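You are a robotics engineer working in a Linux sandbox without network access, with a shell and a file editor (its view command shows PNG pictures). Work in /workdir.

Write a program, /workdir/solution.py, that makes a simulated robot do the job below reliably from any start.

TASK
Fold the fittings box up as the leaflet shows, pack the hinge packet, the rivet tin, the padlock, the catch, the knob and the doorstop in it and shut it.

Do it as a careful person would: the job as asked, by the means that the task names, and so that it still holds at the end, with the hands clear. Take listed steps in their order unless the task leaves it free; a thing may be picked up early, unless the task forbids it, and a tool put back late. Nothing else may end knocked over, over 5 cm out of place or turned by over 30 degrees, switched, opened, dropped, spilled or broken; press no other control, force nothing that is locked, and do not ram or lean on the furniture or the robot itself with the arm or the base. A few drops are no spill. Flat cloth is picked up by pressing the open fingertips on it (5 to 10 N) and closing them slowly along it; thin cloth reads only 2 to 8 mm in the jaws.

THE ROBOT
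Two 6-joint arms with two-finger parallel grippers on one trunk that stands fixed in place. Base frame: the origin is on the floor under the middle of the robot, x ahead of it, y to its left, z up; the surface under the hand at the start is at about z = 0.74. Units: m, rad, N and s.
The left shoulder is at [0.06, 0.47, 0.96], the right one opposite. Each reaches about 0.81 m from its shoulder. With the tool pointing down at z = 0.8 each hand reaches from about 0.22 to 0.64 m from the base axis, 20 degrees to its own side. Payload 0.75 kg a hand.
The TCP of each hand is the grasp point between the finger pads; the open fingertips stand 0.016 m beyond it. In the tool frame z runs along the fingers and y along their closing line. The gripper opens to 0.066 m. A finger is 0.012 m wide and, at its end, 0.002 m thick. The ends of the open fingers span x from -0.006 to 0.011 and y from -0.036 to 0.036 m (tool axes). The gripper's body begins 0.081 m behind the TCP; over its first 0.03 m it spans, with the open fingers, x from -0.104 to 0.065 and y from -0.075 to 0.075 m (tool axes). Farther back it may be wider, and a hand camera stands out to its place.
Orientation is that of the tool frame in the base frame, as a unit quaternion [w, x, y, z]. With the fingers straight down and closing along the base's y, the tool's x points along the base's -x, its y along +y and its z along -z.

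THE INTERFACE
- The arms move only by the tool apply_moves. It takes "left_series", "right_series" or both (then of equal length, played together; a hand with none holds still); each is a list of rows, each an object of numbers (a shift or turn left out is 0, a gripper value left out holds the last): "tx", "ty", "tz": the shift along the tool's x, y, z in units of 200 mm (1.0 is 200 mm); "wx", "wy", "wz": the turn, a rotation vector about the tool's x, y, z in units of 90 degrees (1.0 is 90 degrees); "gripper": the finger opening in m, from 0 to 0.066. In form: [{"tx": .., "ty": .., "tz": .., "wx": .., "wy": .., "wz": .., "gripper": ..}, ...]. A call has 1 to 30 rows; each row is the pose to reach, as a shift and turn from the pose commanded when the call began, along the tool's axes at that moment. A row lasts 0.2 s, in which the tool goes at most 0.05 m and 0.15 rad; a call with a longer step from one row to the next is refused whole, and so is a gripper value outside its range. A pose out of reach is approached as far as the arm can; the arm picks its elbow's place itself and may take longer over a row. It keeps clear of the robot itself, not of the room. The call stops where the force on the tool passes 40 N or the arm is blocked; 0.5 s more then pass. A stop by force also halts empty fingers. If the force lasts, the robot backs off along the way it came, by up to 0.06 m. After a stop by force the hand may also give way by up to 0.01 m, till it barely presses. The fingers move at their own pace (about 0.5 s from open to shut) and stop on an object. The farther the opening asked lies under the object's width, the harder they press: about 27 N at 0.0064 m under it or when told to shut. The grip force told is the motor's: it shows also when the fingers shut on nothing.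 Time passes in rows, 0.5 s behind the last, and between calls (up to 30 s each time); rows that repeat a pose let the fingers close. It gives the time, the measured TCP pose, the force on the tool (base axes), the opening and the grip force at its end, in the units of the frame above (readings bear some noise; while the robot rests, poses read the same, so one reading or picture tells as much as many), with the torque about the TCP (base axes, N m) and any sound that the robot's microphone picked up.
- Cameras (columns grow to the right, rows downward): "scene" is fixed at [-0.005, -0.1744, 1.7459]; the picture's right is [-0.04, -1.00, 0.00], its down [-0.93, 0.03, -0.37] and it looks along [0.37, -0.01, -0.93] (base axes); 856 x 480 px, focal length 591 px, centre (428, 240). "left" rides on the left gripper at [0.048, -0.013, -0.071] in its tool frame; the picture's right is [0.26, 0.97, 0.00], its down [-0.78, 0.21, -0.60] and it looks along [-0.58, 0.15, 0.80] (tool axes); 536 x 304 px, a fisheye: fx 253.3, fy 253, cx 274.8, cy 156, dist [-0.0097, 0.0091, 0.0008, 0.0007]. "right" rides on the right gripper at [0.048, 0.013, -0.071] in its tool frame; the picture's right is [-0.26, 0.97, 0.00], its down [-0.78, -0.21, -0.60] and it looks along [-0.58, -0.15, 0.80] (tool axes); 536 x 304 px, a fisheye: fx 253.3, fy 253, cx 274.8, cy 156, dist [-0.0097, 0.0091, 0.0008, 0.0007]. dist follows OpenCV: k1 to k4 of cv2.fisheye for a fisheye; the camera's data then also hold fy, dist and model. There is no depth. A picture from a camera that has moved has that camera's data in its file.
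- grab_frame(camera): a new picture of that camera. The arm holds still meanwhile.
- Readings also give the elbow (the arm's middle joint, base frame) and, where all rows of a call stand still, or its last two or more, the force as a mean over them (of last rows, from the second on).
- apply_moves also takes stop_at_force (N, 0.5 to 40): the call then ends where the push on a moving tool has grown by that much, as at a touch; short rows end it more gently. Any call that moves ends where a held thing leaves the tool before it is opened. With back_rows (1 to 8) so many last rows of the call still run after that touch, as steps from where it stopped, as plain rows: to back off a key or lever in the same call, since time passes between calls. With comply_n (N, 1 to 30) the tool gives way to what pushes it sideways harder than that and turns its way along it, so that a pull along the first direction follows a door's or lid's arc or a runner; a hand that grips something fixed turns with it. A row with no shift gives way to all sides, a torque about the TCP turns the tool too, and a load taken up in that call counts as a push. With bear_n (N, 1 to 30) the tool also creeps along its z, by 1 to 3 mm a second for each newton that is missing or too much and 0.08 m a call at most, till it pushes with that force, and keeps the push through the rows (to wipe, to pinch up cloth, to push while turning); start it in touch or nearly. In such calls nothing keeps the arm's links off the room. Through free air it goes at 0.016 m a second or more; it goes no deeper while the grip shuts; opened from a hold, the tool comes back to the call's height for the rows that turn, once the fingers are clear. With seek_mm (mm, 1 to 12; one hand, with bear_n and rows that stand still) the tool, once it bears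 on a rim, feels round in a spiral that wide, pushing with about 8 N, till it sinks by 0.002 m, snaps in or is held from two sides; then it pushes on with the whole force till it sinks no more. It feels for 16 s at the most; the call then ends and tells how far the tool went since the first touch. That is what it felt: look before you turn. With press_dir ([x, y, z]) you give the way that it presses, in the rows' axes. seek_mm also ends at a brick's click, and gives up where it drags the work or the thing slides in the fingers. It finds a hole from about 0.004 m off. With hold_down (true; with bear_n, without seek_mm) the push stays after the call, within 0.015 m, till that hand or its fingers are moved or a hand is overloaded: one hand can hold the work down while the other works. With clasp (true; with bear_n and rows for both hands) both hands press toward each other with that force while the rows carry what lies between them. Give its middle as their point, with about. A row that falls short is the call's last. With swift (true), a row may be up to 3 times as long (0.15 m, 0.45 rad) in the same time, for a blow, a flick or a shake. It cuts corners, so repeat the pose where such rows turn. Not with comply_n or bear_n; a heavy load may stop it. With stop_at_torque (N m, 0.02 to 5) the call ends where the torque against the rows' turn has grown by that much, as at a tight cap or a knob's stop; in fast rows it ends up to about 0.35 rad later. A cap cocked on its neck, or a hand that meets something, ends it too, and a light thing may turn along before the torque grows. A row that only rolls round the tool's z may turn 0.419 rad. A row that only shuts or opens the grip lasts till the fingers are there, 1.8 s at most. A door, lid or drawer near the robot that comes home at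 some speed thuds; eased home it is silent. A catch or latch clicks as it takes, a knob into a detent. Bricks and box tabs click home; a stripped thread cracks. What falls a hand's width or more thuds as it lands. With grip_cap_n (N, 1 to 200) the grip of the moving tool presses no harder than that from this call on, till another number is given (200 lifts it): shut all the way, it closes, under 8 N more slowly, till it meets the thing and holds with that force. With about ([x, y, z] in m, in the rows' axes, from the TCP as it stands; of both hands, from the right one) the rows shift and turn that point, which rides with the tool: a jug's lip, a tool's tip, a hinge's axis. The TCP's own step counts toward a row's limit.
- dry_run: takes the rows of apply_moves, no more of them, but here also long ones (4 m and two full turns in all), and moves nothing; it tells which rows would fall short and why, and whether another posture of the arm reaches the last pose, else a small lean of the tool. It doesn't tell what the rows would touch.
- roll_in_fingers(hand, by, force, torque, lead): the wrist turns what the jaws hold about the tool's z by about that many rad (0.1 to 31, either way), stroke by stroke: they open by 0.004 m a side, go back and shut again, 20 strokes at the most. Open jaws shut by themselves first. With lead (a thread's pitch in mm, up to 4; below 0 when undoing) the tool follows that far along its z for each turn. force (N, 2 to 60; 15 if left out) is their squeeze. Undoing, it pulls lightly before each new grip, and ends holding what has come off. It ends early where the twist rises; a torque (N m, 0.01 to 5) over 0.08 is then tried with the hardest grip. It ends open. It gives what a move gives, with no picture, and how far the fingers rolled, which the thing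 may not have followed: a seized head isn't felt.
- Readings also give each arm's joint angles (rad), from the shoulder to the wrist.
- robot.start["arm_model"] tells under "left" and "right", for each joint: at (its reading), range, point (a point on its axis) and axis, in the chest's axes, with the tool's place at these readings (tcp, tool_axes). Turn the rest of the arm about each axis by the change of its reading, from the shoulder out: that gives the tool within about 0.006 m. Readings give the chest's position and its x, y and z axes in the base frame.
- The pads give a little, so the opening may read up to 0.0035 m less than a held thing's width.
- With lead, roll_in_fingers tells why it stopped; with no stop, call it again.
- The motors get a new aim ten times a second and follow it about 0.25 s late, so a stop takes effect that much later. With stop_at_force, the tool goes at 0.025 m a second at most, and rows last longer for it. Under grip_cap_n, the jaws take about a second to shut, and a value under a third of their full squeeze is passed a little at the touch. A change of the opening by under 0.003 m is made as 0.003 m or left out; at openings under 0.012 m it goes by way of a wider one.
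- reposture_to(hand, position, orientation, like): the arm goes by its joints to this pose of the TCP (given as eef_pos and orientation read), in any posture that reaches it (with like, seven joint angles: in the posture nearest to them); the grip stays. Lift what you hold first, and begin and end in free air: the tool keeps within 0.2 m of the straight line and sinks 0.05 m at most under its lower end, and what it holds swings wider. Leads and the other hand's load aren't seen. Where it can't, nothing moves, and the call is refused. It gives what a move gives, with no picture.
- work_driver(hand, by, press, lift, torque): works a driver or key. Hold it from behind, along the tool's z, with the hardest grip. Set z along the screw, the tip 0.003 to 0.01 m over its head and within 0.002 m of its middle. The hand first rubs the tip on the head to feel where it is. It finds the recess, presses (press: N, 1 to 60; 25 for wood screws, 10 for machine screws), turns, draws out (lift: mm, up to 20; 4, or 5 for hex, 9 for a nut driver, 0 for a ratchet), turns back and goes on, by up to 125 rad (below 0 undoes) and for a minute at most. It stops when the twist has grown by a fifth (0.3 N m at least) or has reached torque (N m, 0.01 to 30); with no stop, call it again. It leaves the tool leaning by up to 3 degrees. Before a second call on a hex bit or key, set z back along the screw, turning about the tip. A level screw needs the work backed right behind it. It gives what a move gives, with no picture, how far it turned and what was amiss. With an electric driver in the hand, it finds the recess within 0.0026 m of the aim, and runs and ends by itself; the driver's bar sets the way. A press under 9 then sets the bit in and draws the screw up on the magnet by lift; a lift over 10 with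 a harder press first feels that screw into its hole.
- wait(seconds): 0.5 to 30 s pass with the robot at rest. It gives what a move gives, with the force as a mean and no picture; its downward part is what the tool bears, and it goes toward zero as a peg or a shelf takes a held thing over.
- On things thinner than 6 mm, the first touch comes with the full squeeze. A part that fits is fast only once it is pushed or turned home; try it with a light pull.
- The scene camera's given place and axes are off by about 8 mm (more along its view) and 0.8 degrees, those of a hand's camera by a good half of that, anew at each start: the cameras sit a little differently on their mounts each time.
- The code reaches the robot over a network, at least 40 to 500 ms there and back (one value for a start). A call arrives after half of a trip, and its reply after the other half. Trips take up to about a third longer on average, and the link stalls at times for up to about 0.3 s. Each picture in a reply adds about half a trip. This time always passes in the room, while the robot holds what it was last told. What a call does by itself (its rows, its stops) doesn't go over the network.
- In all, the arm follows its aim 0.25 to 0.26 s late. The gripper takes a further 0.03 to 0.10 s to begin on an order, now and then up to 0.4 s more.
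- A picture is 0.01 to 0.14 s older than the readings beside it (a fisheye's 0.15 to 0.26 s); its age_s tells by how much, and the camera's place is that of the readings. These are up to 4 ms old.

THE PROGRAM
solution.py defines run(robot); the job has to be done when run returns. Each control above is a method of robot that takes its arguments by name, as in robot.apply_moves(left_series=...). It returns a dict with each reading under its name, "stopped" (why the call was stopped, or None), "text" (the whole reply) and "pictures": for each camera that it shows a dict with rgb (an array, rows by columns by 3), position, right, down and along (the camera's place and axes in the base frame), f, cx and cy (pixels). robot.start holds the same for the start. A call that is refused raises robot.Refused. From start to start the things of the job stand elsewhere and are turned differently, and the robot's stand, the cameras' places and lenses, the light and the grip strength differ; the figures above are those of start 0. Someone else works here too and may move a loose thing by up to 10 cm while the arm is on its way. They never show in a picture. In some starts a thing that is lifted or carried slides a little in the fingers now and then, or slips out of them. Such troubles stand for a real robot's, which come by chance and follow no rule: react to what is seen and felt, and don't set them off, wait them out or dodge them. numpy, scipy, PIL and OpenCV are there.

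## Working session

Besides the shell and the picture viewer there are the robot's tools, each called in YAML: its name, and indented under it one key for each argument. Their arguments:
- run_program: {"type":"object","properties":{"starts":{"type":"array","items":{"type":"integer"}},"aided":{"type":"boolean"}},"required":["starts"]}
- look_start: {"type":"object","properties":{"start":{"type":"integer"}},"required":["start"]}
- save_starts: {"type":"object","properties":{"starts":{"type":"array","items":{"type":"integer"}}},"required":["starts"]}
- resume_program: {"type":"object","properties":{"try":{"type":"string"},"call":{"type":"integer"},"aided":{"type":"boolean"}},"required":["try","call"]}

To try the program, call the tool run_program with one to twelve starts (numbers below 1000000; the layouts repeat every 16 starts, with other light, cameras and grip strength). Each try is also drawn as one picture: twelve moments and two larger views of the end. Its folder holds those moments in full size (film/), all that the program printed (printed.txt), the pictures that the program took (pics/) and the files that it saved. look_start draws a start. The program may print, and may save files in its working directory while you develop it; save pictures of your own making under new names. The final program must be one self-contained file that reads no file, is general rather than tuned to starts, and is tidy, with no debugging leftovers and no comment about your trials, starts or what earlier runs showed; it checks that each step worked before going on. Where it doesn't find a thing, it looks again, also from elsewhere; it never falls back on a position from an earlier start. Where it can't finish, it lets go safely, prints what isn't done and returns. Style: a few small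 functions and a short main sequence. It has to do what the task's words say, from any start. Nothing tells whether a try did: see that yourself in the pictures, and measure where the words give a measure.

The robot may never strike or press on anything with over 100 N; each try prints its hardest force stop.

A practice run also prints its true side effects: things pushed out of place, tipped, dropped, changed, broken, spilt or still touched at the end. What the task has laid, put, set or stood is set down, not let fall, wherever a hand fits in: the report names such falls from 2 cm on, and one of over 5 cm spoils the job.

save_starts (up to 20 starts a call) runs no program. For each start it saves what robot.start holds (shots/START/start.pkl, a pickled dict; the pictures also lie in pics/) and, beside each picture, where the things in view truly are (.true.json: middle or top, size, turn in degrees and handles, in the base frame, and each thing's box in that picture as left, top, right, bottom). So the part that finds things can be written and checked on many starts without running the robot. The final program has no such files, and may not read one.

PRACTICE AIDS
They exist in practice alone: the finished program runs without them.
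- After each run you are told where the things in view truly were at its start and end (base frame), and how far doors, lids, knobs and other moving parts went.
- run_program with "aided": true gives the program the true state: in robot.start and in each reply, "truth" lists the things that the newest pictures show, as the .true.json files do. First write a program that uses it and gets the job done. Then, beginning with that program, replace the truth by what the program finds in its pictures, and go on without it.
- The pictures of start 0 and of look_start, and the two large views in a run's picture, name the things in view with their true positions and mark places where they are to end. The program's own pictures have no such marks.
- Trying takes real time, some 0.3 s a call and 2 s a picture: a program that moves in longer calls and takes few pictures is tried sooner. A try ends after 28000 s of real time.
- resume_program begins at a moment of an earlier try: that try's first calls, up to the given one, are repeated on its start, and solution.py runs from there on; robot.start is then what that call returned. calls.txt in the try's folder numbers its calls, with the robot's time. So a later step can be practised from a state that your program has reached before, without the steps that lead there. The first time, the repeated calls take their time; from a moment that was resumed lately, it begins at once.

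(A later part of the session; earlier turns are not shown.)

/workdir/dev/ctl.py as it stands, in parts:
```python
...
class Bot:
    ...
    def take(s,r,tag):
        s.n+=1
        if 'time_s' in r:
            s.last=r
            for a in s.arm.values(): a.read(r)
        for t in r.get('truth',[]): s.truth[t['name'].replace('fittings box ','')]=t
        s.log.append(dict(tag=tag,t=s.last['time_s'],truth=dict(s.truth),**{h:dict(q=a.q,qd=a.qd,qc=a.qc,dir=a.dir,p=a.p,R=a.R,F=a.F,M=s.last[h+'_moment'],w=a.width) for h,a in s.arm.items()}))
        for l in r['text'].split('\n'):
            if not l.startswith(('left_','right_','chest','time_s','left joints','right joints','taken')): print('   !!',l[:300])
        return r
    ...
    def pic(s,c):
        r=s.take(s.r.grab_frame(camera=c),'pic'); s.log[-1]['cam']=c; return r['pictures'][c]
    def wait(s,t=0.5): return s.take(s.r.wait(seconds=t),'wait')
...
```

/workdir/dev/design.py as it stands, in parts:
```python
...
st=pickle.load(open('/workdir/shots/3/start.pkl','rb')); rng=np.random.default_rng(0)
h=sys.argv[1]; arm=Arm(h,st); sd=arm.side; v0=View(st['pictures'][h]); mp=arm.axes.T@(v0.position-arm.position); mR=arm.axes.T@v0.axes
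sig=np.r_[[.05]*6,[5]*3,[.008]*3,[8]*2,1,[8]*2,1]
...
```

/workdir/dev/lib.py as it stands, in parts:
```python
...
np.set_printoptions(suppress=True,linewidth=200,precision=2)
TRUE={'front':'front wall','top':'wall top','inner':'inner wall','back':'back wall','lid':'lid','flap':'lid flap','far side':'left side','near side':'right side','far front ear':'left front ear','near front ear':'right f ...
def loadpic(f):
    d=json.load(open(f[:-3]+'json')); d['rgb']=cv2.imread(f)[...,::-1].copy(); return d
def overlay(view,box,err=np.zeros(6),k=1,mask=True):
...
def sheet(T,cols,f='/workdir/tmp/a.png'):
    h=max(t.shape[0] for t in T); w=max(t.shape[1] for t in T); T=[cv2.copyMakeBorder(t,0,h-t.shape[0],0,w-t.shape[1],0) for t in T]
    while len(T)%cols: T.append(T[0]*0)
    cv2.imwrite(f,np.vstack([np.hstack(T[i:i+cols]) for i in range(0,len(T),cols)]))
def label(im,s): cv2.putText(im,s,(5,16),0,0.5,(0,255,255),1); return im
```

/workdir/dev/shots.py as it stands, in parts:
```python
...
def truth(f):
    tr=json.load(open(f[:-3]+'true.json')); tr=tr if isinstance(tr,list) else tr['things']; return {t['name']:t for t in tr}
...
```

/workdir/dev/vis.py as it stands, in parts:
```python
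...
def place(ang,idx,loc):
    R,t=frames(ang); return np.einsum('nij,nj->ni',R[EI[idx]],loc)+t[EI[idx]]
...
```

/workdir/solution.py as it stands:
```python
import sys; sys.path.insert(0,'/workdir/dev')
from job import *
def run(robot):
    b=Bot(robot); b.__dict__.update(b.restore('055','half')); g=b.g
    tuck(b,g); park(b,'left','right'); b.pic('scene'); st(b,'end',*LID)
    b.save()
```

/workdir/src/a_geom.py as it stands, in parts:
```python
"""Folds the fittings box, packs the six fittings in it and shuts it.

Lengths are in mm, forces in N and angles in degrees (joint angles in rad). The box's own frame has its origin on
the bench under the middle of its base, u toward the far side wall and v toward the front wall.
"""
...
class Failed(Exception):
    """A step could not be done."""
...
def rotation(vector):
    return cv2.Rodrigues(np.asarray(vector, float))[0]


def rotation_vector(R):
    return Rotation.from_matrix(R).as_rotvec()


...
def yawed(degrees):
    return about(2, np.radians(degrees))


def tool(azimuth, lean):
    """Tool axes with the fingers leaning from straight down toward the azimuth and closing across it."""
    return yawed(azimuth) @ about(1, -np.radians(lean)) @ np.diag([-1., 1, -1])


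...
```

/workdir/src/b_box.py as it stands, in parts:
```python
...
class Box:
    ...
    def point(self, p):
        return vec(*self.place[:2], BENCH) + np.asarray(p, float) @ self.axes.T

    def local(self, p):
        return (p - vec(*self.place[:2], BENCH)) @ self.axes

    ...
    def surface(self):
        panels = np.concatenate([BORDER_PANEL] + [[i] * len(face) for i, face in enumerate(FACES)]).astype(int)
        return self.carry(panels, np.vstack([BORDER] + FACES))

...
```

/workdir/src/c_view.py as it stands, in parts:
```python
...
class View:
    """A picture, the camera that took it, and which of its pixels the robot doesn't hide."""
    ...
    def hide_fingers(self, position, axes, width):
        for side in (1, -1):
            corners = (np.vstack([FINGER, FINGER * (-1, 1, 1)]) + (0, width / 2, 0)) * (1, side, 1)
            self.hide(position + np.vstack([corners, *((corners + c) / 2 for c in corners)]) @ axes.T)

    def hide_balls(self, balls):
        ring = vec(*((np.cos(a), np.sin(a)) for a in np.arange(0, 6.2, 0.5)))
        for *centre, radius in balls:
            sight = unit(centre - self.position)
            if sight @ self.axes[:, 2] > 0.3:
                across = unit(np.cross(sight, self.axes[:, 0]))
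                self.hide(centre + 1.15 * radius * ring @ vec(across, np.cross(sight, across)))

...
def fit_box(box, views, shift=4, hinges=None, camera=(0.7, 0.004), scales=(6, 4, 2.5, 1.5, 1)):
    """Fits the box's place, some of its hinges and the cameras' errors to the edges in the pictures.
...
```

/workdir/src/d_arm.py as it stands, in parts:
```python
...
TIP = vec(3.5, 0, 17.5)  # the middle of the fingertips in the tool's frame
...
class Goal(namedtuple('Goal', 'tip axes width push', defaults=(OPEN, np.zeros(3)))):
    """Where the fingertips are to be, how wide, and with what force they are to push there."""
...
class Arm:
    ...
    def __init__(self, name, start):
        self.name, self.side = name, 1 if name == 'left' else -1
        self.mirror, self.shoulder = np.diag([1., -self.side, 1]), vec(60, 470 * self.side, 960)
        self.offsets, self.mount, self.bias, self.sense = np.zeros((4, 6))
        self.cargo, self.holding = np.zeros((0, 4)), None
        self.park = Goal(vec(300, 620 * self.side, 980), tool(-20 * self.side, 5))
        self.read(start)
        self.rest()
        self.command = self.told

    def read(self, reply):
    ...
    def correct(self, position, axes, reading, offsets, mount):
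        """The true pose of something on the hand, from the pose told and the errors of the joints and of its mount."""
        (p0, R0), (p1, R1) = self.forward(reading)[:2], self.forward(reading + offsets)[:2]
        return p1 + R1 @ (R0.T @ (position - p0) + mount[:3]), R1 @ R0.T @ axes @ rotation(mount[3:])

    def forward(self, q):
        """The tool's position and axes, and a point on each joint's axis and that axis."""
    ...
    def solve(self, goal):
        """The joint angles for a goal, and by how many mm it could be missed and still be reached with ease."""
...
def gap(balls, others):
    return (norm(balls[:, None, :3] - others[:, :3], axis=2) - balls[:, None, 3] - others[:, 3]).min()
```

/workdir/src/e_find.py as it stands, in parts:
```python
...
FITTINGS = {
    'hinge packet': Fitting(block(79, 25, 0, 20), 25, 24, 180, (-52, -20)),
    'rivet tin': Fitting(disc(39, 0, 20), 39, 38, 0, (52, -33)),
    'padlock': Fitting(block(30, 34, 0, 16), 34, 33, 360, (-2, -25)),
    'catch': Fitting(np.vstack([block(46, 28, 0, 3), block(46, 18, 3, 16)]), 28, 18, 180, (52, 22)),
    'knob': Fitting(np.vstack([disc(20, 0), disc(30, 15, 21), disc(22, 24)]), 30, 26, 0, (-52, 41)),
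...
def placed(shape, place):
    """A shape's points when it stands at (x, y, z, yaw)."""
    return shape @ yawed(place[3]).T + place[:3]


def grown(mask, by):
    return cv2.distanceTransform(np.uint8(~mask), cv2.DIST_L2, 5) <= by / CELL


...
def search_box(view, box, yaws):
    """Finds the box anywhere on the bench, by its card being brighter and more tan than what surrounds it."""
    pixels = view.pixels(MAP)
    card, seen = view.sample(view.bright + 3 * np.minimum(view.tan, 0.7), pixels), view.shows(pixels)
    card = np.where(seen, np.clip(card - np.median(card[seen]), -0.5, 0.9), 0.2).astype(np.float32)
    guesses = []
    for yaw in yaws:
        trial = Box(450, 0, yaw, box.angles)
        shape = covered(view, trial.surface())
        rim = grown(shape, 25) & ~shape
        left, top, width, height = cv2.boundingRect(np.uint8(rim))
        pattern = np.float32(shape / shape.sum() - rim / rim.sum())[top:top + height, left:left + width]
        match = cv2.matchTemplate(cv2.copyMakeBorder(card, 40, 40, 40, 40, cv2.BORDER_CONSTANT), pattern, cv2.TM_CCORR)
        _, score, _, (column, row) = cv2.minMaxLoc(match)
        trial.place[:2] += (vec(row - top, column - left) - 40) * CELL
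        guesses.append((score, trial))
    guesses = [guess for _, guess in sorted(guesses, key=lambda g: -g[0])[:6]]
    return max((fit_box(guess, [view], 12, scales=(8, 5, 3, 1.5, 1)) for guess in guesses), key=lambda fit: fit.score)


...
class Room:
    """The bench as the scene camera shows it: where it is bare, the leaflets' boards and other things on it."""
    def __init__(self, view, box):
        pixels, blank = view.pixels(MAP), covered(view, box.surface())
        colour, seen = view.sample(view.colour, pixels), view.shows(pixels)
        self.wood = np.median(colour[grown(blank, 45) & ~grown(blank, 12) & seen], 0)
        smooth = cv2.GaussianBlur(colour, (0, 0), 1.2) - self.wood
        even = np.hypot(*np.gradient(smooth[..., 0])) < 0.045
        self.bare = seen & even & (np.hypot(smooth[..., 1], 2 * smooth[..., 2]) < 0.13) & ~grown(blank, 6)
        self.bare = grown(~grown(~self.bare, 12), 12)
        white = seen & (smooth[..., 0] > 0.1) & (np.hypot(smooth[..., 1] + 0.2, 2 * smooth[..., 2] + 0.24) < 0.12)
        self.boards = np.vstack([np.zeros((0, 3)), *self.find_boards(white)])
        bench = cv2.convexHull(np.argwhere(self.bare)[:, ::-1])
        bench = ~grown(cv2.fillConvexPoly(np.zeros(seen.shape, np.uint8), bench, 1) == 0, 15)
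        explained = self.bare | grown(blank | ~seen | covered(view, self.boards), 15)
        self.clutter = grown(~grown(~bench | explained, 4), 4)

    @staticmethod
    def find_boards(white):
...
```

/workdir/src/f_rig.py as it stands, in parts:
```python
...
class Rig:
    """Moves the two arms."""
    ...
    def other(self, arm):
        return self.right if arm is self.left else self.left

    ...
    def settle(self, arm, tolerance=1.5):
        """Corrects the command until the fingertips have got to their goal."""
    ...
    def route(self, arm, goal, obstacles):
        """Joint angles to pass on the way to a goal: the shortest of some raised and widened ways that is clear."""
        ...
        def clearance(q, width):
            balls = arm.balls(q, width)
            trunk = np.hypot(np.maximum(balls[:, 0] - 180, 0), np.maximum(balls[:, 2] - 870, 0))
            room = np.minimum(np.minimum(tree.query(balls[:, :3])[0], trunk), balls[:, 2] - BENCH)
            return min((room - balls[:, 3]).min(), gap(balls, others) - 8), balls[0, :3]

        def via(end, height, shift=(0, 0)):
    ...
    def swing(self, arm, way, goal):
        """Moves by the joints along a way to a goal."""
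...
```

```bash
cd /workdir && cat > src/g_job.py <<'E'
# ---------------------------------------------------------------- looking

Sighting = namedtuple('Sighting', 'arm reading told seen weight round')
ERRORS = np.r_[np.tile(np.repeat((0.05, 0.05, 6, 0.008), 3), 2), np.repeat((8, 0.014), 3)]
WIDE = (24, 16, 10, 6, 4, 2.5, 1.5, 1)


class Job(Rig):
    """The robot, and what it knows of its own errors, the box, the fittings and the room."""

    def __init__(self, robot):
        super().__init__(robot)
        self.box, self.room, self.places = Box(0, 0), None, {}
        self.errors, self.sightings, self.rounds = np.zeros(30), [], []

    def camera(self, arm, reading, told, errors):
        """The true pose of an arm's camera, or of the scene camera."""
        if arm is None:
            return told[0] + errors[24:27], told[1] @ rotation(errors[27:30])
        return arm.correct(*told, reading, *errors[12 * self.arms.index(arm):][:12].reshape(2, 6))

    def view(self, arm=None):
        """A new picture from an arm's camera, or from the scene camera."""
        name = arm.name if arm else 'scene'
        view = View(self.call('grab_frame', camera=name)['pictures'][name])
        view.position, view.axes = self.camera(arm, arm and arm.reading, view.told, self.errors)
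        for each in self.arms:
            if each is arm:
                view.hide_fingers(arm.position, arm.axes, arm.width)
            else:
                view.hide_balls(each.balls(whole=True))
        return view

    def sight(self, arm=None):
        """Notes where a camera sees itself over the flat blank, and calibrates anew."""
        view, doubt = self.view(arm), (20, 0.1) if arm else (10, 0.02)
        fit = fit_box(self.box, [view], 0.01, camera=doubt, scales=WIDE if arm else WIDE[2:])
        dbg(sight=(arm, view, fit))
        if fit.share < 0.25:
            return False
        error = fit.cameras[0]
        seen = self.box.local(view.position + error[:3]), self.box.axes.T @ view.axes @ rotation(error[3:])
        spread = fit.spread[3:, 3:] + np.diag(np.repeat((0.7, 0.003 if arm else 0.0005), 3) ** 2)
        weight = np.linalg.inv(np.linalg.cholesky(spread))
        self.sightings.append(Sighting(arm, arm and arm.reading, view.told, seen, weight, len(self.rounds) - 1))
        self.calibrate()
        return True

    def calibrate(self):
        """Finds the errors, and the blank's place in each round, that agree best with all sightings."""
        def misfit(x):
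            misses = [x[:30] / ERRORS]
            for s in self.sightings:
                position, axes = self.camera(s.arm, s.reading, s.told, x)
                box = Box(*x[30 + 3 * s.round:][:3])
                miss = s.weight @ np.r_[position - box.point(s.seen[0]), rotation_vector(s.seen[1].T @ box.axes.T @ axes)]
                misses.append(miss / (1 + miss @ miss / 50) ** 0.25)
            return np.concatenate(misses)
        scale = np.r_[ERRORS, np.tile((8, 8, 1), len(self.rounds))]
        x = least_squares(misfit, np.concatenate([self.errors, *self.rounds]), x_scale=scale, max_nfev=6).x
        dbg(misfit=misfit(x))
        self.errors, self.rounds = x[:30], list(x[30:].reshape(-1, 3))
        self.box.place = self.rounds[-1].copy()
        for arm, offsets in zip(self.arms, x[:24].reshape(2, 12)[:, :6]):
            arm.target, arm.offsets = arm.target + offsets - arm.offsets, offsets
            arm.read(self.reply)
            position, axes = arm.forward(arm.target)[:2]
            arm.goal = arm.goal._replace(tip=position + axes @ TIP, axes=axes)

    def obstacles(self):
        """Points on everything that the arms must keep clear of."""
        if self.room is None:
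            return np.zeros((1, 3))
        fittings = [placed(FITTINGS[name].shape, place) for name, place in self.places.items()]
        return np.vstack([self.box.surface(), self.room.solids, *fittings])

    def travel(self, arm, goal):
        if arm.ease(goal) < -3:
            raise Failed('a pose is out of reach')
        self.swing(arm, self.route(arm, goal, self.obstacles()), goal)

    def park(self, *arms):
        for arm in arms or self.arms:
            if norm(arm.goal.tip - arm.park.tip) > 30:
                self.travel(arm, arm.park)


# ---------------------------------------------------------------- getting ready

def viewpoint(job, arm, azimuth, lean, roll):
    """A free pose with this orientation from which the arm's camera looks at the blank, if there is one."""
    axes, solids = tool(azimuth * arm.side, lean) @ yawed(roll * arm.side), cKDTree(job.room.solids)
    for v, u in product((90, 0, 150, -90, -170), (0, -60, 60)):
        goal = Goal(job.box.point((u, v * arm.side - 50 * (arm is job.right), 0)) - axes @ (-100, 0, 115), axes)
        q, ease = arm.solve(goal)
        balls = arm.balls(q)
        if ease > 20 and min((solids.query(balls[:, :3])[0] - balls[:, 3]).min(), headroom(balls).min()) > 40:
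            return goal


def calibrate(job, orientations):
    """Calibrates both arms and the scene camera by looking at the flat blank from several sides."""
    job.park()
    earlier = list(job.sightings)
    job.rounds.append(job.box.place.copy())
    job.sight()
    for arm in job.arms:
        seen = 0
        for goal in filter(None, (viewpoint(job, arm, *orientation) for orientation in orientations)):
            job.travel(arm, goal)
            seen += job.sight(arm)
        job.park(arm)
        dbg(seen=seen)


E
python3 - <<'E'
p='/workdir/src/f_rig.py'; s=open(p).read()
s=s.replace('''            trunk = np.hypot(np.maximum(balls[:, 0] - 180, 0), np.maximum(balls[:, 2] - 870, 0))
            room = np.minimum(np.minimum(tree.query(balls[:, :3])[0], trunk), balls[:, 2] - BENCH)
            return min((room - balls[:, 3]).min(), gap(balls, others) - 8), balls[0, :3]
''','''            room = min((tree.query(balls[:, :3])[0] - balls[:, 3]).min(), headroom(balls).min())
            return min(room, gap(balls, others) - 8), balls[0, :3]
''')
open(p,'w').write(s)
p='/workdir/src/d_arm.py'; s=open(p).read()
s=s.rstrip('\n')+'''


def headroom(balls):
    """How far balls are from the bench and from the robot's trunk."""
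    trunk = np.hypot(np.maximum(balls[:, 0] - 180, 0), np.maximum(balls[:, 2] - 870, 0))
    return np.minimum(trunk, balls[:, 2] - BENCH) - balls[:, 3]


'''
s=s.replace("self.offsets, self.mount, self.bias, self.sense = np.zeros((4, 6))","self.offsets, self.sense = np.zeros((2, 6))")
open(p,'w').write(s)
p='/workdir/src/e_find.py'; s=open(p).read()
s=s.replace('''        self.clutter = grown(~grown(~bench | explained, 4), 4)
''','''        self.clutter = grown(~grown(~bench | explained, 4), 4)
        self.solids = self.boards
''')
open(p,'w').write(s)
E
cat > dev/build.py <<'E'
import glob,sys,re
src=''.join(open(f).read().rstrip('\n')+'\n\n\n' for f in sorted(glob.glob('/workdir/src/[a-z]_*.py'))).rstrip('\n')+'\n'
if sys.argv[1:]==['final']:
    open('/workdir/solution.py','w').write(''.join(l for l in src.splitlines(True) if 'dbg(' not in l))
else:
    open('/workdir/dev/built.py','w').write(src+'\n'+open('/workdir/dev/tail.py').read())
    open('/workdir/solution.py','w').write("import sys; sys.path.insert(0,'/workdir/dev')\nimport built\nfrom built import *\n"+open(sys.argv[1]).read())
E
cat > dev/tail.py <<'E'
import pickle,glob,time,os,sys
np.set_printoptions(suppress=True,linewidth=200,precision=1)
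TRUE={'front':'front wall','top':'wall top','inner':'inner wall','back':'back wall','lid':'lid','flap':'lid flap','far side':'left side','near side':'right side','far front ear':'left front ear','near front ear':'right front ear','far back ear':'left back ear','near back ear':'right back ear','far wing':'left lid wing','near wing':'right lid wing'}
class D: truth={}; n=0; job=None; log=[]; pics=0; quiet=False
def tbox():
    t=D.truth.get('fittings box')
    return t and Box(t['centre'][0]*1000,t['centre'][1]*1000,t['yaw']%360-180,{k:D.truth[n]['now'] for k,n in TRUE.items() if n in D.truth})
def tplace(k):
    t=D.truth.get(k)
    if not t: return None
    c=np.array(t['centre'])*1000; c[2]=BENCH
    if k=='padlock': c=c-12*yawed(t['yaw'])[:,0]
    return vec(*c,t['yaw'])
def take(r):
    for t in r.get('truth',[]): D.truth[t['name'].replace('fittings box ','')]=t
_call=Rig.call
def call(self,control,**a):
    if D.job is not self: D.job=self; take(self.robot.start)
    try: r=_call(self,control,**a)
    except Failed as e: D.n+=1; raise
    D.n+=1; take(r)
    for l in r['text'].split('\n'):
        if l and not l.startswith(('left_','right_','chest','time_s','left joints','right joints','taken','stops so far')): print('   !!',D.n,l[:200])
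    return r
Rig.call=call
_view=Job.view
def view(self,arm=None):
    v=_view(self,arm); v.n=D.n
    D.log.append(dict(n=D.n,cam=arm.name if arm else 'scene',position=v.position,axes=v.axes,free=np.packbits(v.free),box=(self.box.place.copy(),dict(self.box.angles)),truth=dict(D.truth),places=dict(self.places),errors=self.errors.copy(),
        arms={a.name:dict(q=a.joints,reading=a.reading,tip=a.tip,axes=a.axes,position=a.position,width=a.width) for a in self.arms},caller=sys._getframe(2).f_code.co_name))
    return v
Job.view=view
def save(): pickle.dump(D.log,open('views.pkl','wb'))
def dbg(**k):
    j=D.job
    for key,v in k.items():
        if key=='route':
            if v[2]>3: print('   route',D.n+1,v[0],v[1],round(v[2]),v[3])
        elif key=='sight': print('sight',D.n,v[0] and v[0].name,f'{v[2].share:.2f}',v[2].cameras[0][:3],np.degrees(v[2].cameras[0][3:]))
        elif key=='misfit':
            t=tbox(); D.misfit=v
        elif key=='found': pass
        else: print(key,v)
E
cat > dev/m1.py <<'E'
def run(robot):
    job=Job(robot); job.park(); v=job.view(); t=tbox()
    fit=search_box(v,job.box,range(-180,180,4)); print('search',fit.box.place-t.place,fit.share); job.box=fit.box if norm(fit.box.place-t.place)<40 else t
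    job.room=Room(v,job.box)
    try:
        calibrate(job,[(-60,10,0),(-20,40,90),(-130,40,-90),(30,40,-90),(-80,40,90),(-60,30,180),(0,10,0),(-100,15,-45)])
        print('box',job.box.place-tbox().place,'misfit',norm(D.misfit[30:].reshape(-1,6),axis=1)); print(job.errors[:6]*57.3,job.errors[12:18]*57.3,job.errors[6:9],job.errors[18:21],job.errors[24:27])
        job.view()
        for k in FITTINGS:
            p=tplace(k)
            if p is None: print('no',k); continue
            arm=job.left if k in('catch','knob','doorstop') else job.right
            G=[Goal(p[:3]+UP*50,tool(az,l),55) for l in(0,10,20,30,40) for az in((p[3],p[3]+180) if FITTINGS[k].turns else range(-90,91,30))]
            g=max(G,key=lambda g:min(arm.ease(g),15)-g.axes[2,2]*5-g.axes[0,0])
            if arm.ease(g)<0: print('unreach',k); continue
            job.park(job.other(arm)); job.travel(arm,g); job.settle(arm); job.view(arm)
        job.park(); job.view()
    finally: save()
E
python3 dev/build.py dev/m1.py; python3 -c "import solution"
```

```text
(no output)
```

run_program:
  starts: [0,7]
  aided: true

```text
start 0: the program ran to its end; ended at 178 s after 75 calls; force stops 0; side effects: none; picture: runs/059_start0/film.png
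truly, at the start (base frame, m): fittings box middle [0.391, -0.166, 0.741], turned 159.0 degrees; hinge packet middle [0.306, -0.532, 0.75], turned 62.0 degrees; fittings box inside top [0.391, -0.168, 0.743], turned 159.0 degrees; rivet tin middle [0.555, -0.358, 0.75], turned -12.0 degrees; padlock middle [0.395, -0.462, 0.748], turned -167.0 degrees; catch middle [0.298, 0.192, 0.748], turned 112.0 degrees; knob middle [0.391, 0.18, 0.752], turned -83.0 degrees; doorstop middle [0.576, 0.173, 0.751], turned 49.0 degrees; fittings box right front ear middle [0.313, -0.029, 0.741], turned to -0.0 degrees (shut 90.0, open 0.0); fittings box left lid wing middle [0.425, -0.39, 0.741], turned to 0.0 degrees (shut 90.0, open 0.0); fittings box left back ear middle [0.47, -0.302, 0.741], turned to 0.0 degrees (shut 90.0, open 0.0); fittings box right side middle [0.277, -0.123, 0.741], turned to 0.0 degrees (shut 90.0, open 0.0); fittings box lid middle [0.322, -0.348, 0.741], turned to -0.0 degrees (shut 90.0, open 0.0); fittings box back wall middle [0.356, -0.259, 0.741], turned to -0.0 degrees (shut 90.0, open 0.0); fittings box front wall middle [0.427, -0.073, 0.741], turned to -0.0 degrees (shut 90.0, open 0.0); fittings box wall top middle [0.437, -0.046, 0.741], turned to -0.0 degrees (shut 90.0, open 0.0)
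truly, at the end (base frame, m): fittings box middle [0.391, -0.166, 0.741], turned 159.0 degrees; hinge packet middle [0.306, -0.532, 0.75], turned 62.0 degrees; fittings box inside top [0.391, -0.168, 0.743], turned 159.0 degrees; rivet tin middle [0.555, -0.358, 0.75], turned -12.0 degrees; padlock middle [0.395, -0.462, 0.748], turned -167.0 degrees; catch middle [0.298, 0.192, 0.748], turned 112.0 degrees; knob middle [0.391, 0.18, 0.752], turned -83.0 degrees; doorstop middle [0.576, 0.173, 0.751], turned 49.0 degrees; electrode cap middle [0.351, 0.545, 0.752], turned -90.0 degrees; fittings box lid flap middle [0.29, -0.432, 0.741], turned to 0.0 degrees (shut 90.0, open 0.0); fittings box left lid wing middle [0.425, -0.39, 0.741], turned to 0.0 degrees (shut 90.0, open 0.0); blue hose tail middle [0.363, 0.325, 0.773], turned -90.0 degrees; fittings box lid middle [0.322, -0.348, 0.741], turned to -0.0 degrees (shut 90.0, open 0.0); red hose tail middle [0.439, 0.325, 0.773], turned -90.0 degrees; fittings box right lid wing middle [0.217, -0.311, 0.741], turned to 0.0 degrees (shut 90.0, open 0.0); leaflet middle [0.69, 0.48, 0.873], turned -90.0 degrees
truly, parts that move: fittings box right front ear turns from 90 (shut) to 0 (open) degrees: -0 at the start, -0 to -0 on the way, -0 at the end; fittings box left lid wing turns from 90 (shut) to 0 (open) degrees: 0 at the start, 0 to 0 on the way, 0 at the end; fittings box left back ear turns from 90 (shut) to 0 (open) degrees: 0 at the start, 0 to 0 on the way, 0 at the end; fittings box right side turns from 90 (shut) to 0 (open) degrees: 0 at the start, 0 to 0 on the way, 0 at the end; fittings box lid turns from 90 (shut) to 0 (open) degrees: -0 at the start, -0 to -0 on the way, -0 at the end; fittings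 box back wall turns from 90 (shut) to 0 (open) degrees: -0 at the start, -0 to -0 on the way, -0 at the end; fittings box front wall turns from 90 (shut) to 0 (open) degrees: -0 at the start, -0 to -0 on the way, -0 at the end; fittings box wall top turns from 90 (shut) to 0 (open) degrees: -0 at the start, -0 to -0 on the way, -0 at the end
search [17.6 -0.9 -0.7] 0.6016679103491196
sight 5 None 0.60 [10.4  6.6  8.7] [-0.3  0.5 -0.1]
sight 8 left 0.57 [11.6  2.8  1.7] [ 0.4 -1.5 -3.7]
sight 10 left 0.59 [ 1.5  4.  -3.1] [-0.3 -0.5 -0.1]
sight 12 left 0.61 [ 1.  -0.8  1. ] [ 0.1  0.2 -0.1]
sight 14 left 0.62 [ 1.9 -2.4  3.2] [0.2 0.  0. ]
sight 17 left 0.51 [-0.2 -1.3 -1. ] [-0.2 -0.1 -0.1]
sight 19 left 0.60 [-1.1  1.7 -2.6] [-0.4 -0.4 -0.2]
sight 21 left 0.61 [ 0.2 -0.4  0.6] [ 0.1  0.  -0. ]
seen 7
sight 24 right 0.55 [ 6.9  1.9 -8.7] [ 0.5  0.3 -3. ]
sight 27 right 0.26 [-6.9 42.9 48.8] [ 9.8  2.  -1.3]
sight 30 right 0.47 [-1.6  1.4 -1.8] [ 2.  -2.2  0.7]
sight 33 right 0.56 [ 7.1 15.4 -3.9] [-1.1  0.5  0.2]
sight 37 right 0.54 [ 4.  -2.2 -3.1] [-1.1 -0.3 -0.2]
sight 39 right 0.49 [ 3.1  0.7 -1.6] [-0.6 -0.5  0.1]
sight 41 right 0.59 [-0.6  0.2 -1.7] [-0.2 -0.2 -0.2]
sight 43 right 0.53 [-0.   0.3 -0.2] [-0.  -0.   0.1]
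seen 8
box [ 2.7 -0.5  0.3] misfit [ 0.2  0.5  1.9  1.6  2.1  1.5  1.9  0.7  0.7 15.5  0.6  1.9  1.7  1.7  1.6  0.5]
[-1.7 -0.5  1.   4.1 -0.6 -0.8] [ 1.1  0.1 -0.2 -2.8 -0.7  0.4] [ 3.1 -0.4 -1.4] [-2.5 -5.4 10.2] [-4.7 -0.2  8.3]

start 7: the program ran to its end; ended at 174 s after 70 calls; force stops 0; side effects: none; picture: runs/059_start7/film.png
truly, at the start (base frame, m): fittings box middle [0.444, -0.03, 0.741], turned -170.0 degrees; hinge packet middle [0.317, -0.533, 0.75], turned 30.0 degrees; fittings box inside top [0.444, -0.032, 0.743], turned -170.0 degrees; rivet tin middle [0.405, -0.42, 0.75], turned 115.0 degrees; padlock middle [0.559, -0.48, 0.748], turned 150.0 degrees; catch middle [0.297, 0.136, 0.748], turned 71.0 degrees; knob middle [0.309, 0.202, 0.752], turned 157.0 degrees; doorstop middle [0.381, 0.213, 0.751], turned -133.0 degrees; fittings box right front ear middle [0.306, 0.047, 0.741], turned to -0.0 degrees (shut 90.0, open 0.0); fittings box front wall middle [0.426, 0.068, 0.741], turned to -0.0 degrees (shut 90.0, open 0.0); fittings box wall top middle [0.421, 0.097, 0.741], turned to -0.0 degrees (shut 90.0, open 0.0); fittings box inner wall middle [0.416, 0.125, 0.741], turned to -0.0 degrees (shut 90.0, open 0.0); fittings box right side middle [0.323, -0.051, 0.741], turned to 0.0 degrees (shut 90.0, open 0.0); fittings box right lid wing middle [0.368, -0.244, 0.741], turned to 0.0 degrees (shut 90.0, open 0.0); fittings box lid middle [0.478, -0.221, 0.741], turned to 0.0 degrees (shut 90.0, open 0.0); fittings box right back ear middle [0.341, -0.149, 0.741], turned to 0.0 degrees (shut 90.0, open 0.0)
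truly, at the end (base frame, m): fittings box middle [0.444, -0.03, 0.741], turned -170.0 degrees; hinge packet middle [0.317, -0.533, 0.75], turned 30.0 degrees; fittings box inside top [0.444, -0.032, 0.743], turned -170.0 degrees; rivet tin middle [0.405, -0.42, 0.75], turned 115.0 degrees; padlock middle [0.559, -0.48, 0.748], turned 150.0 degrees; catch middle [0.297, 0.136, 0.748], turned 71.0 degrees; knob middle [0.309, 0.202, 0.752], turned 157.0 degrees; doorstop middle [0.381, 0.213, 0.751], turned -133.0 degrees; water tube middle [0.363, 0.635, 0.783], turned -90.0 degrees; electrode cap middle [0.351, 0.545, 0.752], turned -90.0 degrees; flat hinge middle [0.331, 0.835, 0.759], turned -90.0 degrees; tabbed flap middle [0.201, 0.835, 0.764], turned -90.0 degrees; blue hose tail middle [0.363, 0.325, 0.773], turned -90.0 degrees; red hose tail middle [0.439, 0.325, 0.773], turned -90.0 degrees; die spring middle [0.326, -0.982, 0.762], turned -90.0 degrees; fittings box lid flap middle [0.493, -0.31, 0.741], turned to 0.0 degrees (shut 90.0, open 0.0)
truly, parts that move: fittings box right front ear turns from 90 (shut) to 0 (open) degrees: -0 at the start, -0 to -0 on the way, -0 at the end; fittings box front wall turns from 90 (shut) to 0 (open) degrees: -0 at the start, -0 to -0 on the way, -0 at the end; fittings box wall top turns from 90 (shut) to 0 (open) degrees: -0 at the start, -0 to -0 on the way, -0 at the end; fittings box inner wall turns from 90 (shut) to 0 (open) degrees: -0 at the start, -0 to -0 on the way, -0 at the end; fittings box right side turns from 90 (shut) to 0 (open) degrees: 0 at the start, 0 to 0 on the way, 0 at the end; fittings box right lid wing turns from 90 (shut) to 0 (open) degrees: 0 at the start, 0 to 0 on the way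, 0 at the end; fittings box lid turns from 90 (shut) to 0 (open) degrees: 0 at the start, 0 to 0 on the way, 0 at the end; fittings box right back ear turns from 90 (shut) to 0 (open) degrees: 0 at the start, 0 to 0 on the way, 0 at the end
search [13.   4.7 -0. ] 0.5440868385436048
sight 4 None 0.56 [ 3.1  1.5 -9.9] [-1.  -0.1  0. ]
sight 6 left 0.64 [ 3.7  0.8 -1.9] [-1.6  2.3 -4.6]
sight 8 left 0.63 [ 0.7  3.  -1.1] [ 0.  -0.5 -0.2]
sight 10 left 0.64 [ 0.2 -1.2 -0.1] [0.  0.2 0.2]
sight 13 left 0.59 [-7.4  3.2 -3. ] [ 1.2  0.2 -0.1]
sight 15 left 0.61 [ 1.4 -1.8  1.3] [-0.  -0.3 -0.1]
sight 18 left 0.58 [-2.9 -0.8  0.3] [ 0.4 -0.3 -0. ]
sight 20 left 0.57 [-2.9  0.3 -2.9] [-0.5 -0.1  0.1]
sight 22 left 0.64 [ 0.4 -1.   1.1] [0.  0.2 0. ]
seen 8
sight 25 right 0.56 [7.7 3.1 1.2] [ 0.3 -0.6 -3.3]
sight 27 right 0.53 [-0.3  0.4  2. ] [-0.3  0.9  0.6]
sight 30 right 0.56 [-1.2  1.5  1.4] [-0.3 -0.3  0.1]
sight 33 right 0.60 [ 2.6  4.5 -1.5] [-0.8 -0.  -0.2]
sight 37 right 0.56 [-1.1  1.8  1.9] [0.2 0.3 0.1]
sight 39 right 0.59 [-0.1  0.1 -0.2] [-0.1  0.1  0.1]
sight 41 right 0.60 [0.6 1.  0.4] [ 0.1 -0.3 -0. ]
sight 43 right 0.56 [ 0.1  0.1 -0.2] [-0. -0. -0.]
seen 8
box [ 5.  -3.2 -0.2] misfit [0.5 1.4 2.8 2.7 1.6 2.4 1.7 3.4 1.8 0.4 1.3 1.2 1.8 1.4 0.7 1.2 0.3]
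[-0.7  0.1 -0.   2.5 -1.9  2.3] [ 1.   0.3 -0.3 -3.6 -0.6  1.5] [ 1.7 -0.9  1.3] [ 1.5 -2.1 -2.1] [-3.7 -2.9 -8. ]
```

```bash
cd /workdir && cat > dev/views.py <<'E'
from lib import *
def load(run):
    d=glob.glob(f'/workdir/runs/{run}*')[0]; L=pickle.load(open(d+'/views.pkl','rb'))
    fs={int(f.split('/')[-1].split('_')[0]):f for f in glob.glob(d+'/pics/*.png')}
    fs=[f for n,f in sorted(fs.items()) if n]
    for l,f in zip(L,fs[-len(L):]): l['f']=f; assert l['cam'] in f,(l['n'],f)
    return L
def getview(l):
    v=View(loadpic(l['f'])); v.position,v.axes=l['position'],l['axes']; v.free=np.unpackbits(l['free'])[:v.free.size].reshape(v.free.shape); return v
def tbox(l):
    T=l['truth']; t=T['fittings box']
    return Box(t['centre'][0]*1000,t['centre'][1]*1000,t['yaw']%360-180,{k:T[n]['now'] for k,n in TRUE.items() if n in T})
def tplace(l,k):
    t=l['truth'].get(k)
    if not t: return None
    c=np.array(t['centre'])*1000; c[2]=BENCH
    if k=='padlock': c=c-12*yawed(t['yaw'])[:,0]
    return vec(*c,t['yaw'])
if __name__=='__main__':
    L=load(sys.argv[1]); sel=sys.argv[2] if len(sys.argv)>2 else ':'
    L=eval(f'L[{sel}]') if ':' in sel else [l for l in L if l['n'] in eval(f'[{sel}]')]
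    T=[]
    for l in L:
        v=getview(l); im=overlay(v,Box(*l['box'][0],l['box'][1]) if len(sys.argv)<5 else None,mask=False)
        if l['cam']=='scene': im=im[60:364,160:696].copy()
        T.append(label(im,f"{l['n']} {l['cam']} {l['caller']}"))
    sheet(T,int(sys.argv[3]) if len(sys.argv)>3 else 3)
E
ls runs/059_start0/pics | head -8; python3 dev/views.py 059_start0 9:18 3
```

```text
000_left.json
000_left.png
000_right.json
000_right.png
000_scene.json
000_scene.png
005_scene.json
005_scene.png
```

View /workdir/tmp/a.png

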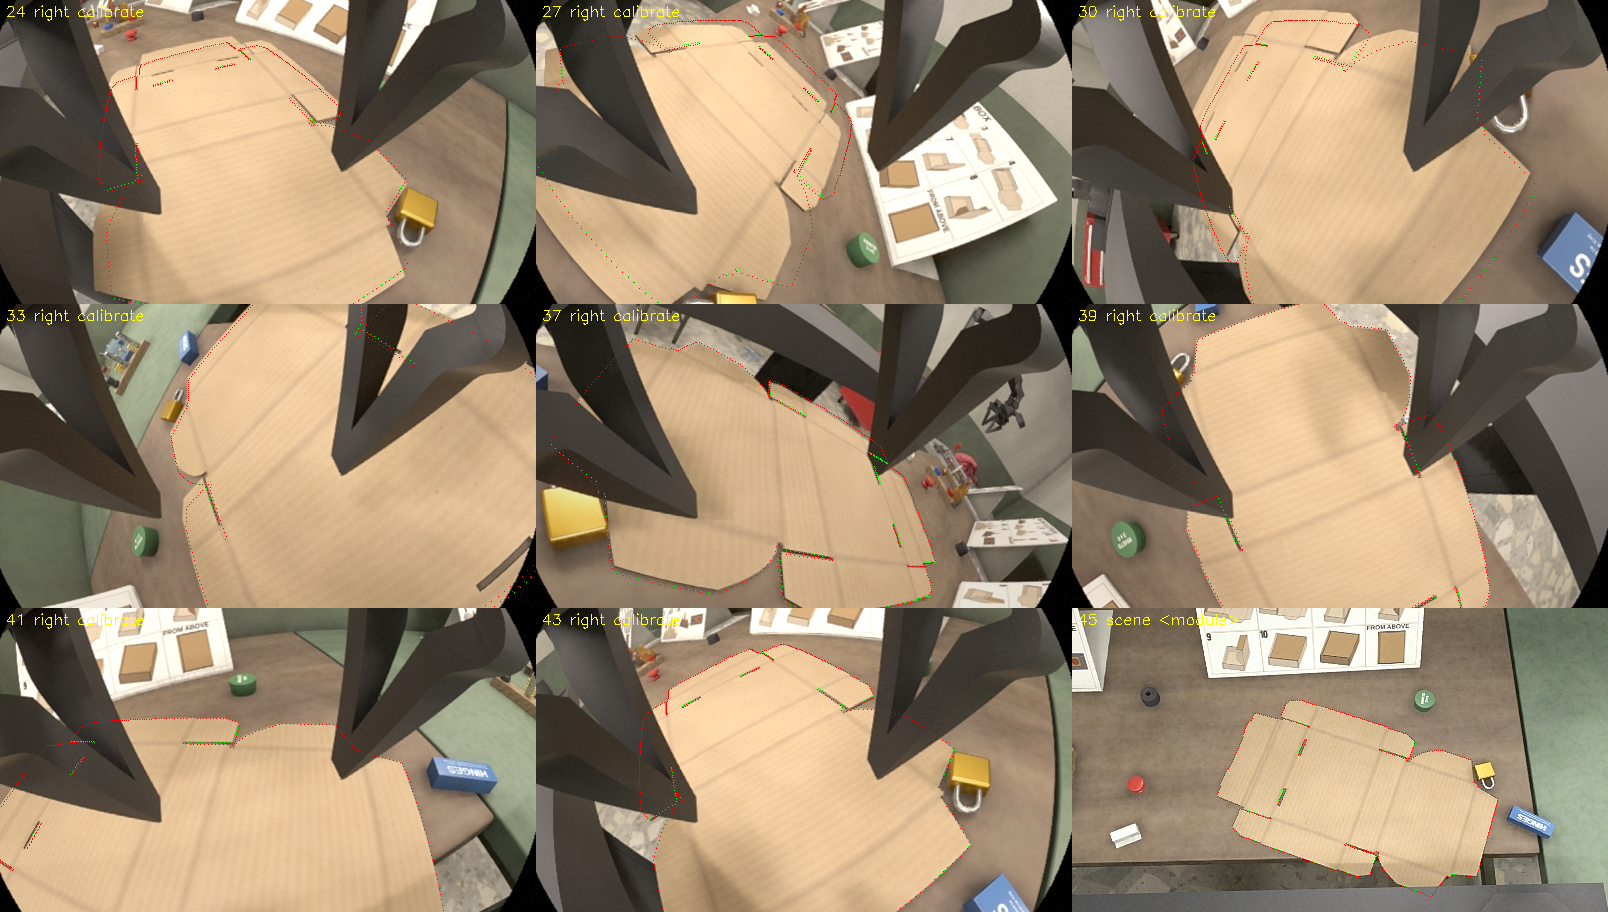

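```bash
cd /workdir && cat > dev/t.py <<'E'
from views import *
L=load('059_start0'); st=pickle.load(open('/workdir/shots/0/start.pkl','rb')); arms={h:Arm(h,st) for h in('left','right')}
E=L[-1]['errors']; box=Box(*L[-1]['box'][0])
for l in L[9:17]:
    v=getview(l); a=arms[l['cam']]
    f0=[fit_box(box,[v],0.01,camera=c,scales=s) for c,s in(((20,.1),WIDE),((8,.05),WIDE),((8,.05),WIDE[2:]),((8,.05),(32,)+WIDE))]
    v.position,v.axes=a.correct(*v.told,l['arms'][l['cam']]['reading'],E[12:18],E[18:24])
    f=fit_box(box,[v],0.01,camera=(8,.05),scales=WIDE[2:]); print(l['n'],[round(x.share,2) for x in f0],round(f.share,2),f.cameras[0][:3],np.degrees(f.cameras[0][3:]),l['arms']['right']['reading'],json.load(open(l['f'][:-3]+'json')).get('age_s'))
print(json.load(open(l['f'][:-3]+'json')))
E
python3 dev/t.py; sed -n 22,45p runs/059_start0/calls.txt
```

```text
24 [np.float64(0.55), np.float64(0.55), np.float64(0.55), np.float64(0.55)] 0.55 [-0.68  0.38 -0.05] [-0.01 -0.09 -0.03] [ 0.2  -0.19  2.56  0.21  0.66 -1.01] 0.196
27 [np.float64(0.26), np.float64(0.52), np.float64(0.52), np.float64(0.52)] 0.52 [ 0.5   0.39 -0.18] [-0.11 -0.02 -0.14] [-0.09 -0.11  2.75  2.22  0.37  2.18] 0.211
30 [np.float64(0.47), np.float64(0.47), np.float64(0.47), np.float64(0.47)] 0.47 [0.03 0.12 0.35] [-0.07 -0.05 -0.03] [-0.12  0.41  2.03  0.49  1.31 -1.05] 0.196
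33 [np.float64(0.56), np.float64(0.55), np.float64(0.55), np.float64(0.55)] 0.56 [-1.61  1.23 -1.01] [0.06 0.34 0.41] [ 1.02  0.49  1.85 -0.84  1.02 -2.58] 0.213
37 [np.float64(0.54), np.float64(0.54), np.float64(0.54), np.float64(0.54)] 0.54 [ 0.47 -0.45  1.09] [-0.02  0.16 -0.06] [-0.18  0.34  2.1   0.98  0.95  2.48] 0.22
39 [np.float64(0.49), np.float64(0.49), np.float64(0.49), np.float64(0.49)] 0.49 [ 2.16  0.32 -0.73] [-0.31 -0.35  0.1 ] [ 0.37 -0.1   2.34  0.68  0.56  1.98] 0.206
41 [np.float64(0.59), np.float64(0.59), np.float64(0.59), np.float64(0.59)] 0.6 [-0.71  0.13 -1.23] [-0.19 -0.08 -0.09] [ 0.66 -0.12  2.46 -0.14  0.67  0.81] 0.209
43 [np.float64(0.53), np.float64(0.53), np.float64(0.53), np.float64(0.53)] 0.53 [-0.02  0.24 -0.15] [-0.02 -0.02  0.06] [ 0.04 -0.07  2.46  0.42  0.83 -1.17] 0.198
{'position': [0.2572, -0.4518, 0.9126], 'right': [-0.6026, 0.7538, 0.262], 'down': [0.6666, 0.2951, 0.6844], 'along': [0.4387, 0.5871, -0.6803], 'f': 253.3, 'cx': 274.8, 'cy': 156.0, 'fy': 253.0, 'dist': [-0.0097, 0.0091, 0.0008, 0.0007], 'model': 'fisheye', 'age_s': 0.198}
22 63.0 s apply_moves
23 65.9 s apply_moves
24 66.1 s grab_frame
25 73.3 s apply_moves
26 79.4 s apply_moves
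27 79.6 s grab_frame
28 86.9 s apply_moves
29 91.0 s apply_moves
30 91.1 s grab_frame
31 98.4 s apply_moves
32 99.9 s apply_moves
33 100.1 s grab_frame
34 107.4 s apply_moves
35 114.1 s apply_moves
36 116.5 s apply_moves
37 116.7 s grab_frame
38 120.9 s apply_moves
39 121.1 s grab_frame
40 126.5 s apply_moves
41 126.7 s grab_frame
42 130.2 s apply_moves
43 130.4 s grab_frame
44 134.3 s apply_moves
45 134.5 s grab_frame
```

```bash
cd /workdir && python3 - <<'E'
p='/workdir/src/g_job.py'; s=open(p).read()
s=s.replace('''        view, doubt = self.view(arm), (20, 0.1) if arm else (10, 0.02)
        fit = fit_box(self.box, [view], 0.01, camera=doubt, scales=WIDE if arm else WIDE[2:])
        dbg(sight=(arm, view, fit))
        if fit.share < 0.25:
''','''        view = self.view(arm)
        fit = best(fit_box(self.box, [view], 0.01, camera=(8, 0.05 if arm else 0.014), scales=WIDE[k:]) for k in range(4))
        dbg(sight=(arm, view, fit))
        if fit.share < 0.36:
''')
s=s.replace("WIDE = (24, 16,","WIDE = (34, 24, 16,")
s=s.replace("miss / (1 + miss @ miss / 50) ** 0.25","miss / (1 + miss @ miss / 50) ** 0.35")
open(p,'w').write(s)
p='/workdir/src/c_view.py'; s=open(p).read()
s=s.rstrip('\n')+'''


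def best(fits):
    return max(fits, key=lambda fit: fit.score)
'''
open(p,'w').write(s)
p='/workdir/src/e_find.py'; s=open(p).read()
s=s.replace("return max((fit_box(guess, [view], 12, scales=(8, 5, 3, 1.5, 1)) for guess in guesses), key=lambda fit: fit.score)","return best(fit_box(guess, [view], 12, scales=(8, 5, 3, 1.5, 1)) for guess in guesses)")
open(p,'w').write(s)
p='/workdir/dev/tail.py'; s=open(p).read()
s=s.replace("class D:","""def say(*a):
    with open('log.txt','a') as f: print(*a,file=f)
class D:""").replace("print('","say('").replace("else: print(key","else: say(key")
open(p,'w').write(s)
p='/workdir/dev/m1.py'; s=open(p).read()
s=s.replace("print(","say(").replace("[(-60,10,0),(-20,40,90),(-130,40,-90),(30,40,-90),(-80,40,90),(-60,30,180),(0,10,0),(-100,15,-45)]","[(-60,10,0),(-20,40,90),(-130,40,-90),(-30,40,-90)]")
open(p,'w').write(s)
E
python3 dev/build.py dev/m1.py; python3 -c "import solution"
```

```text
(no output)
```

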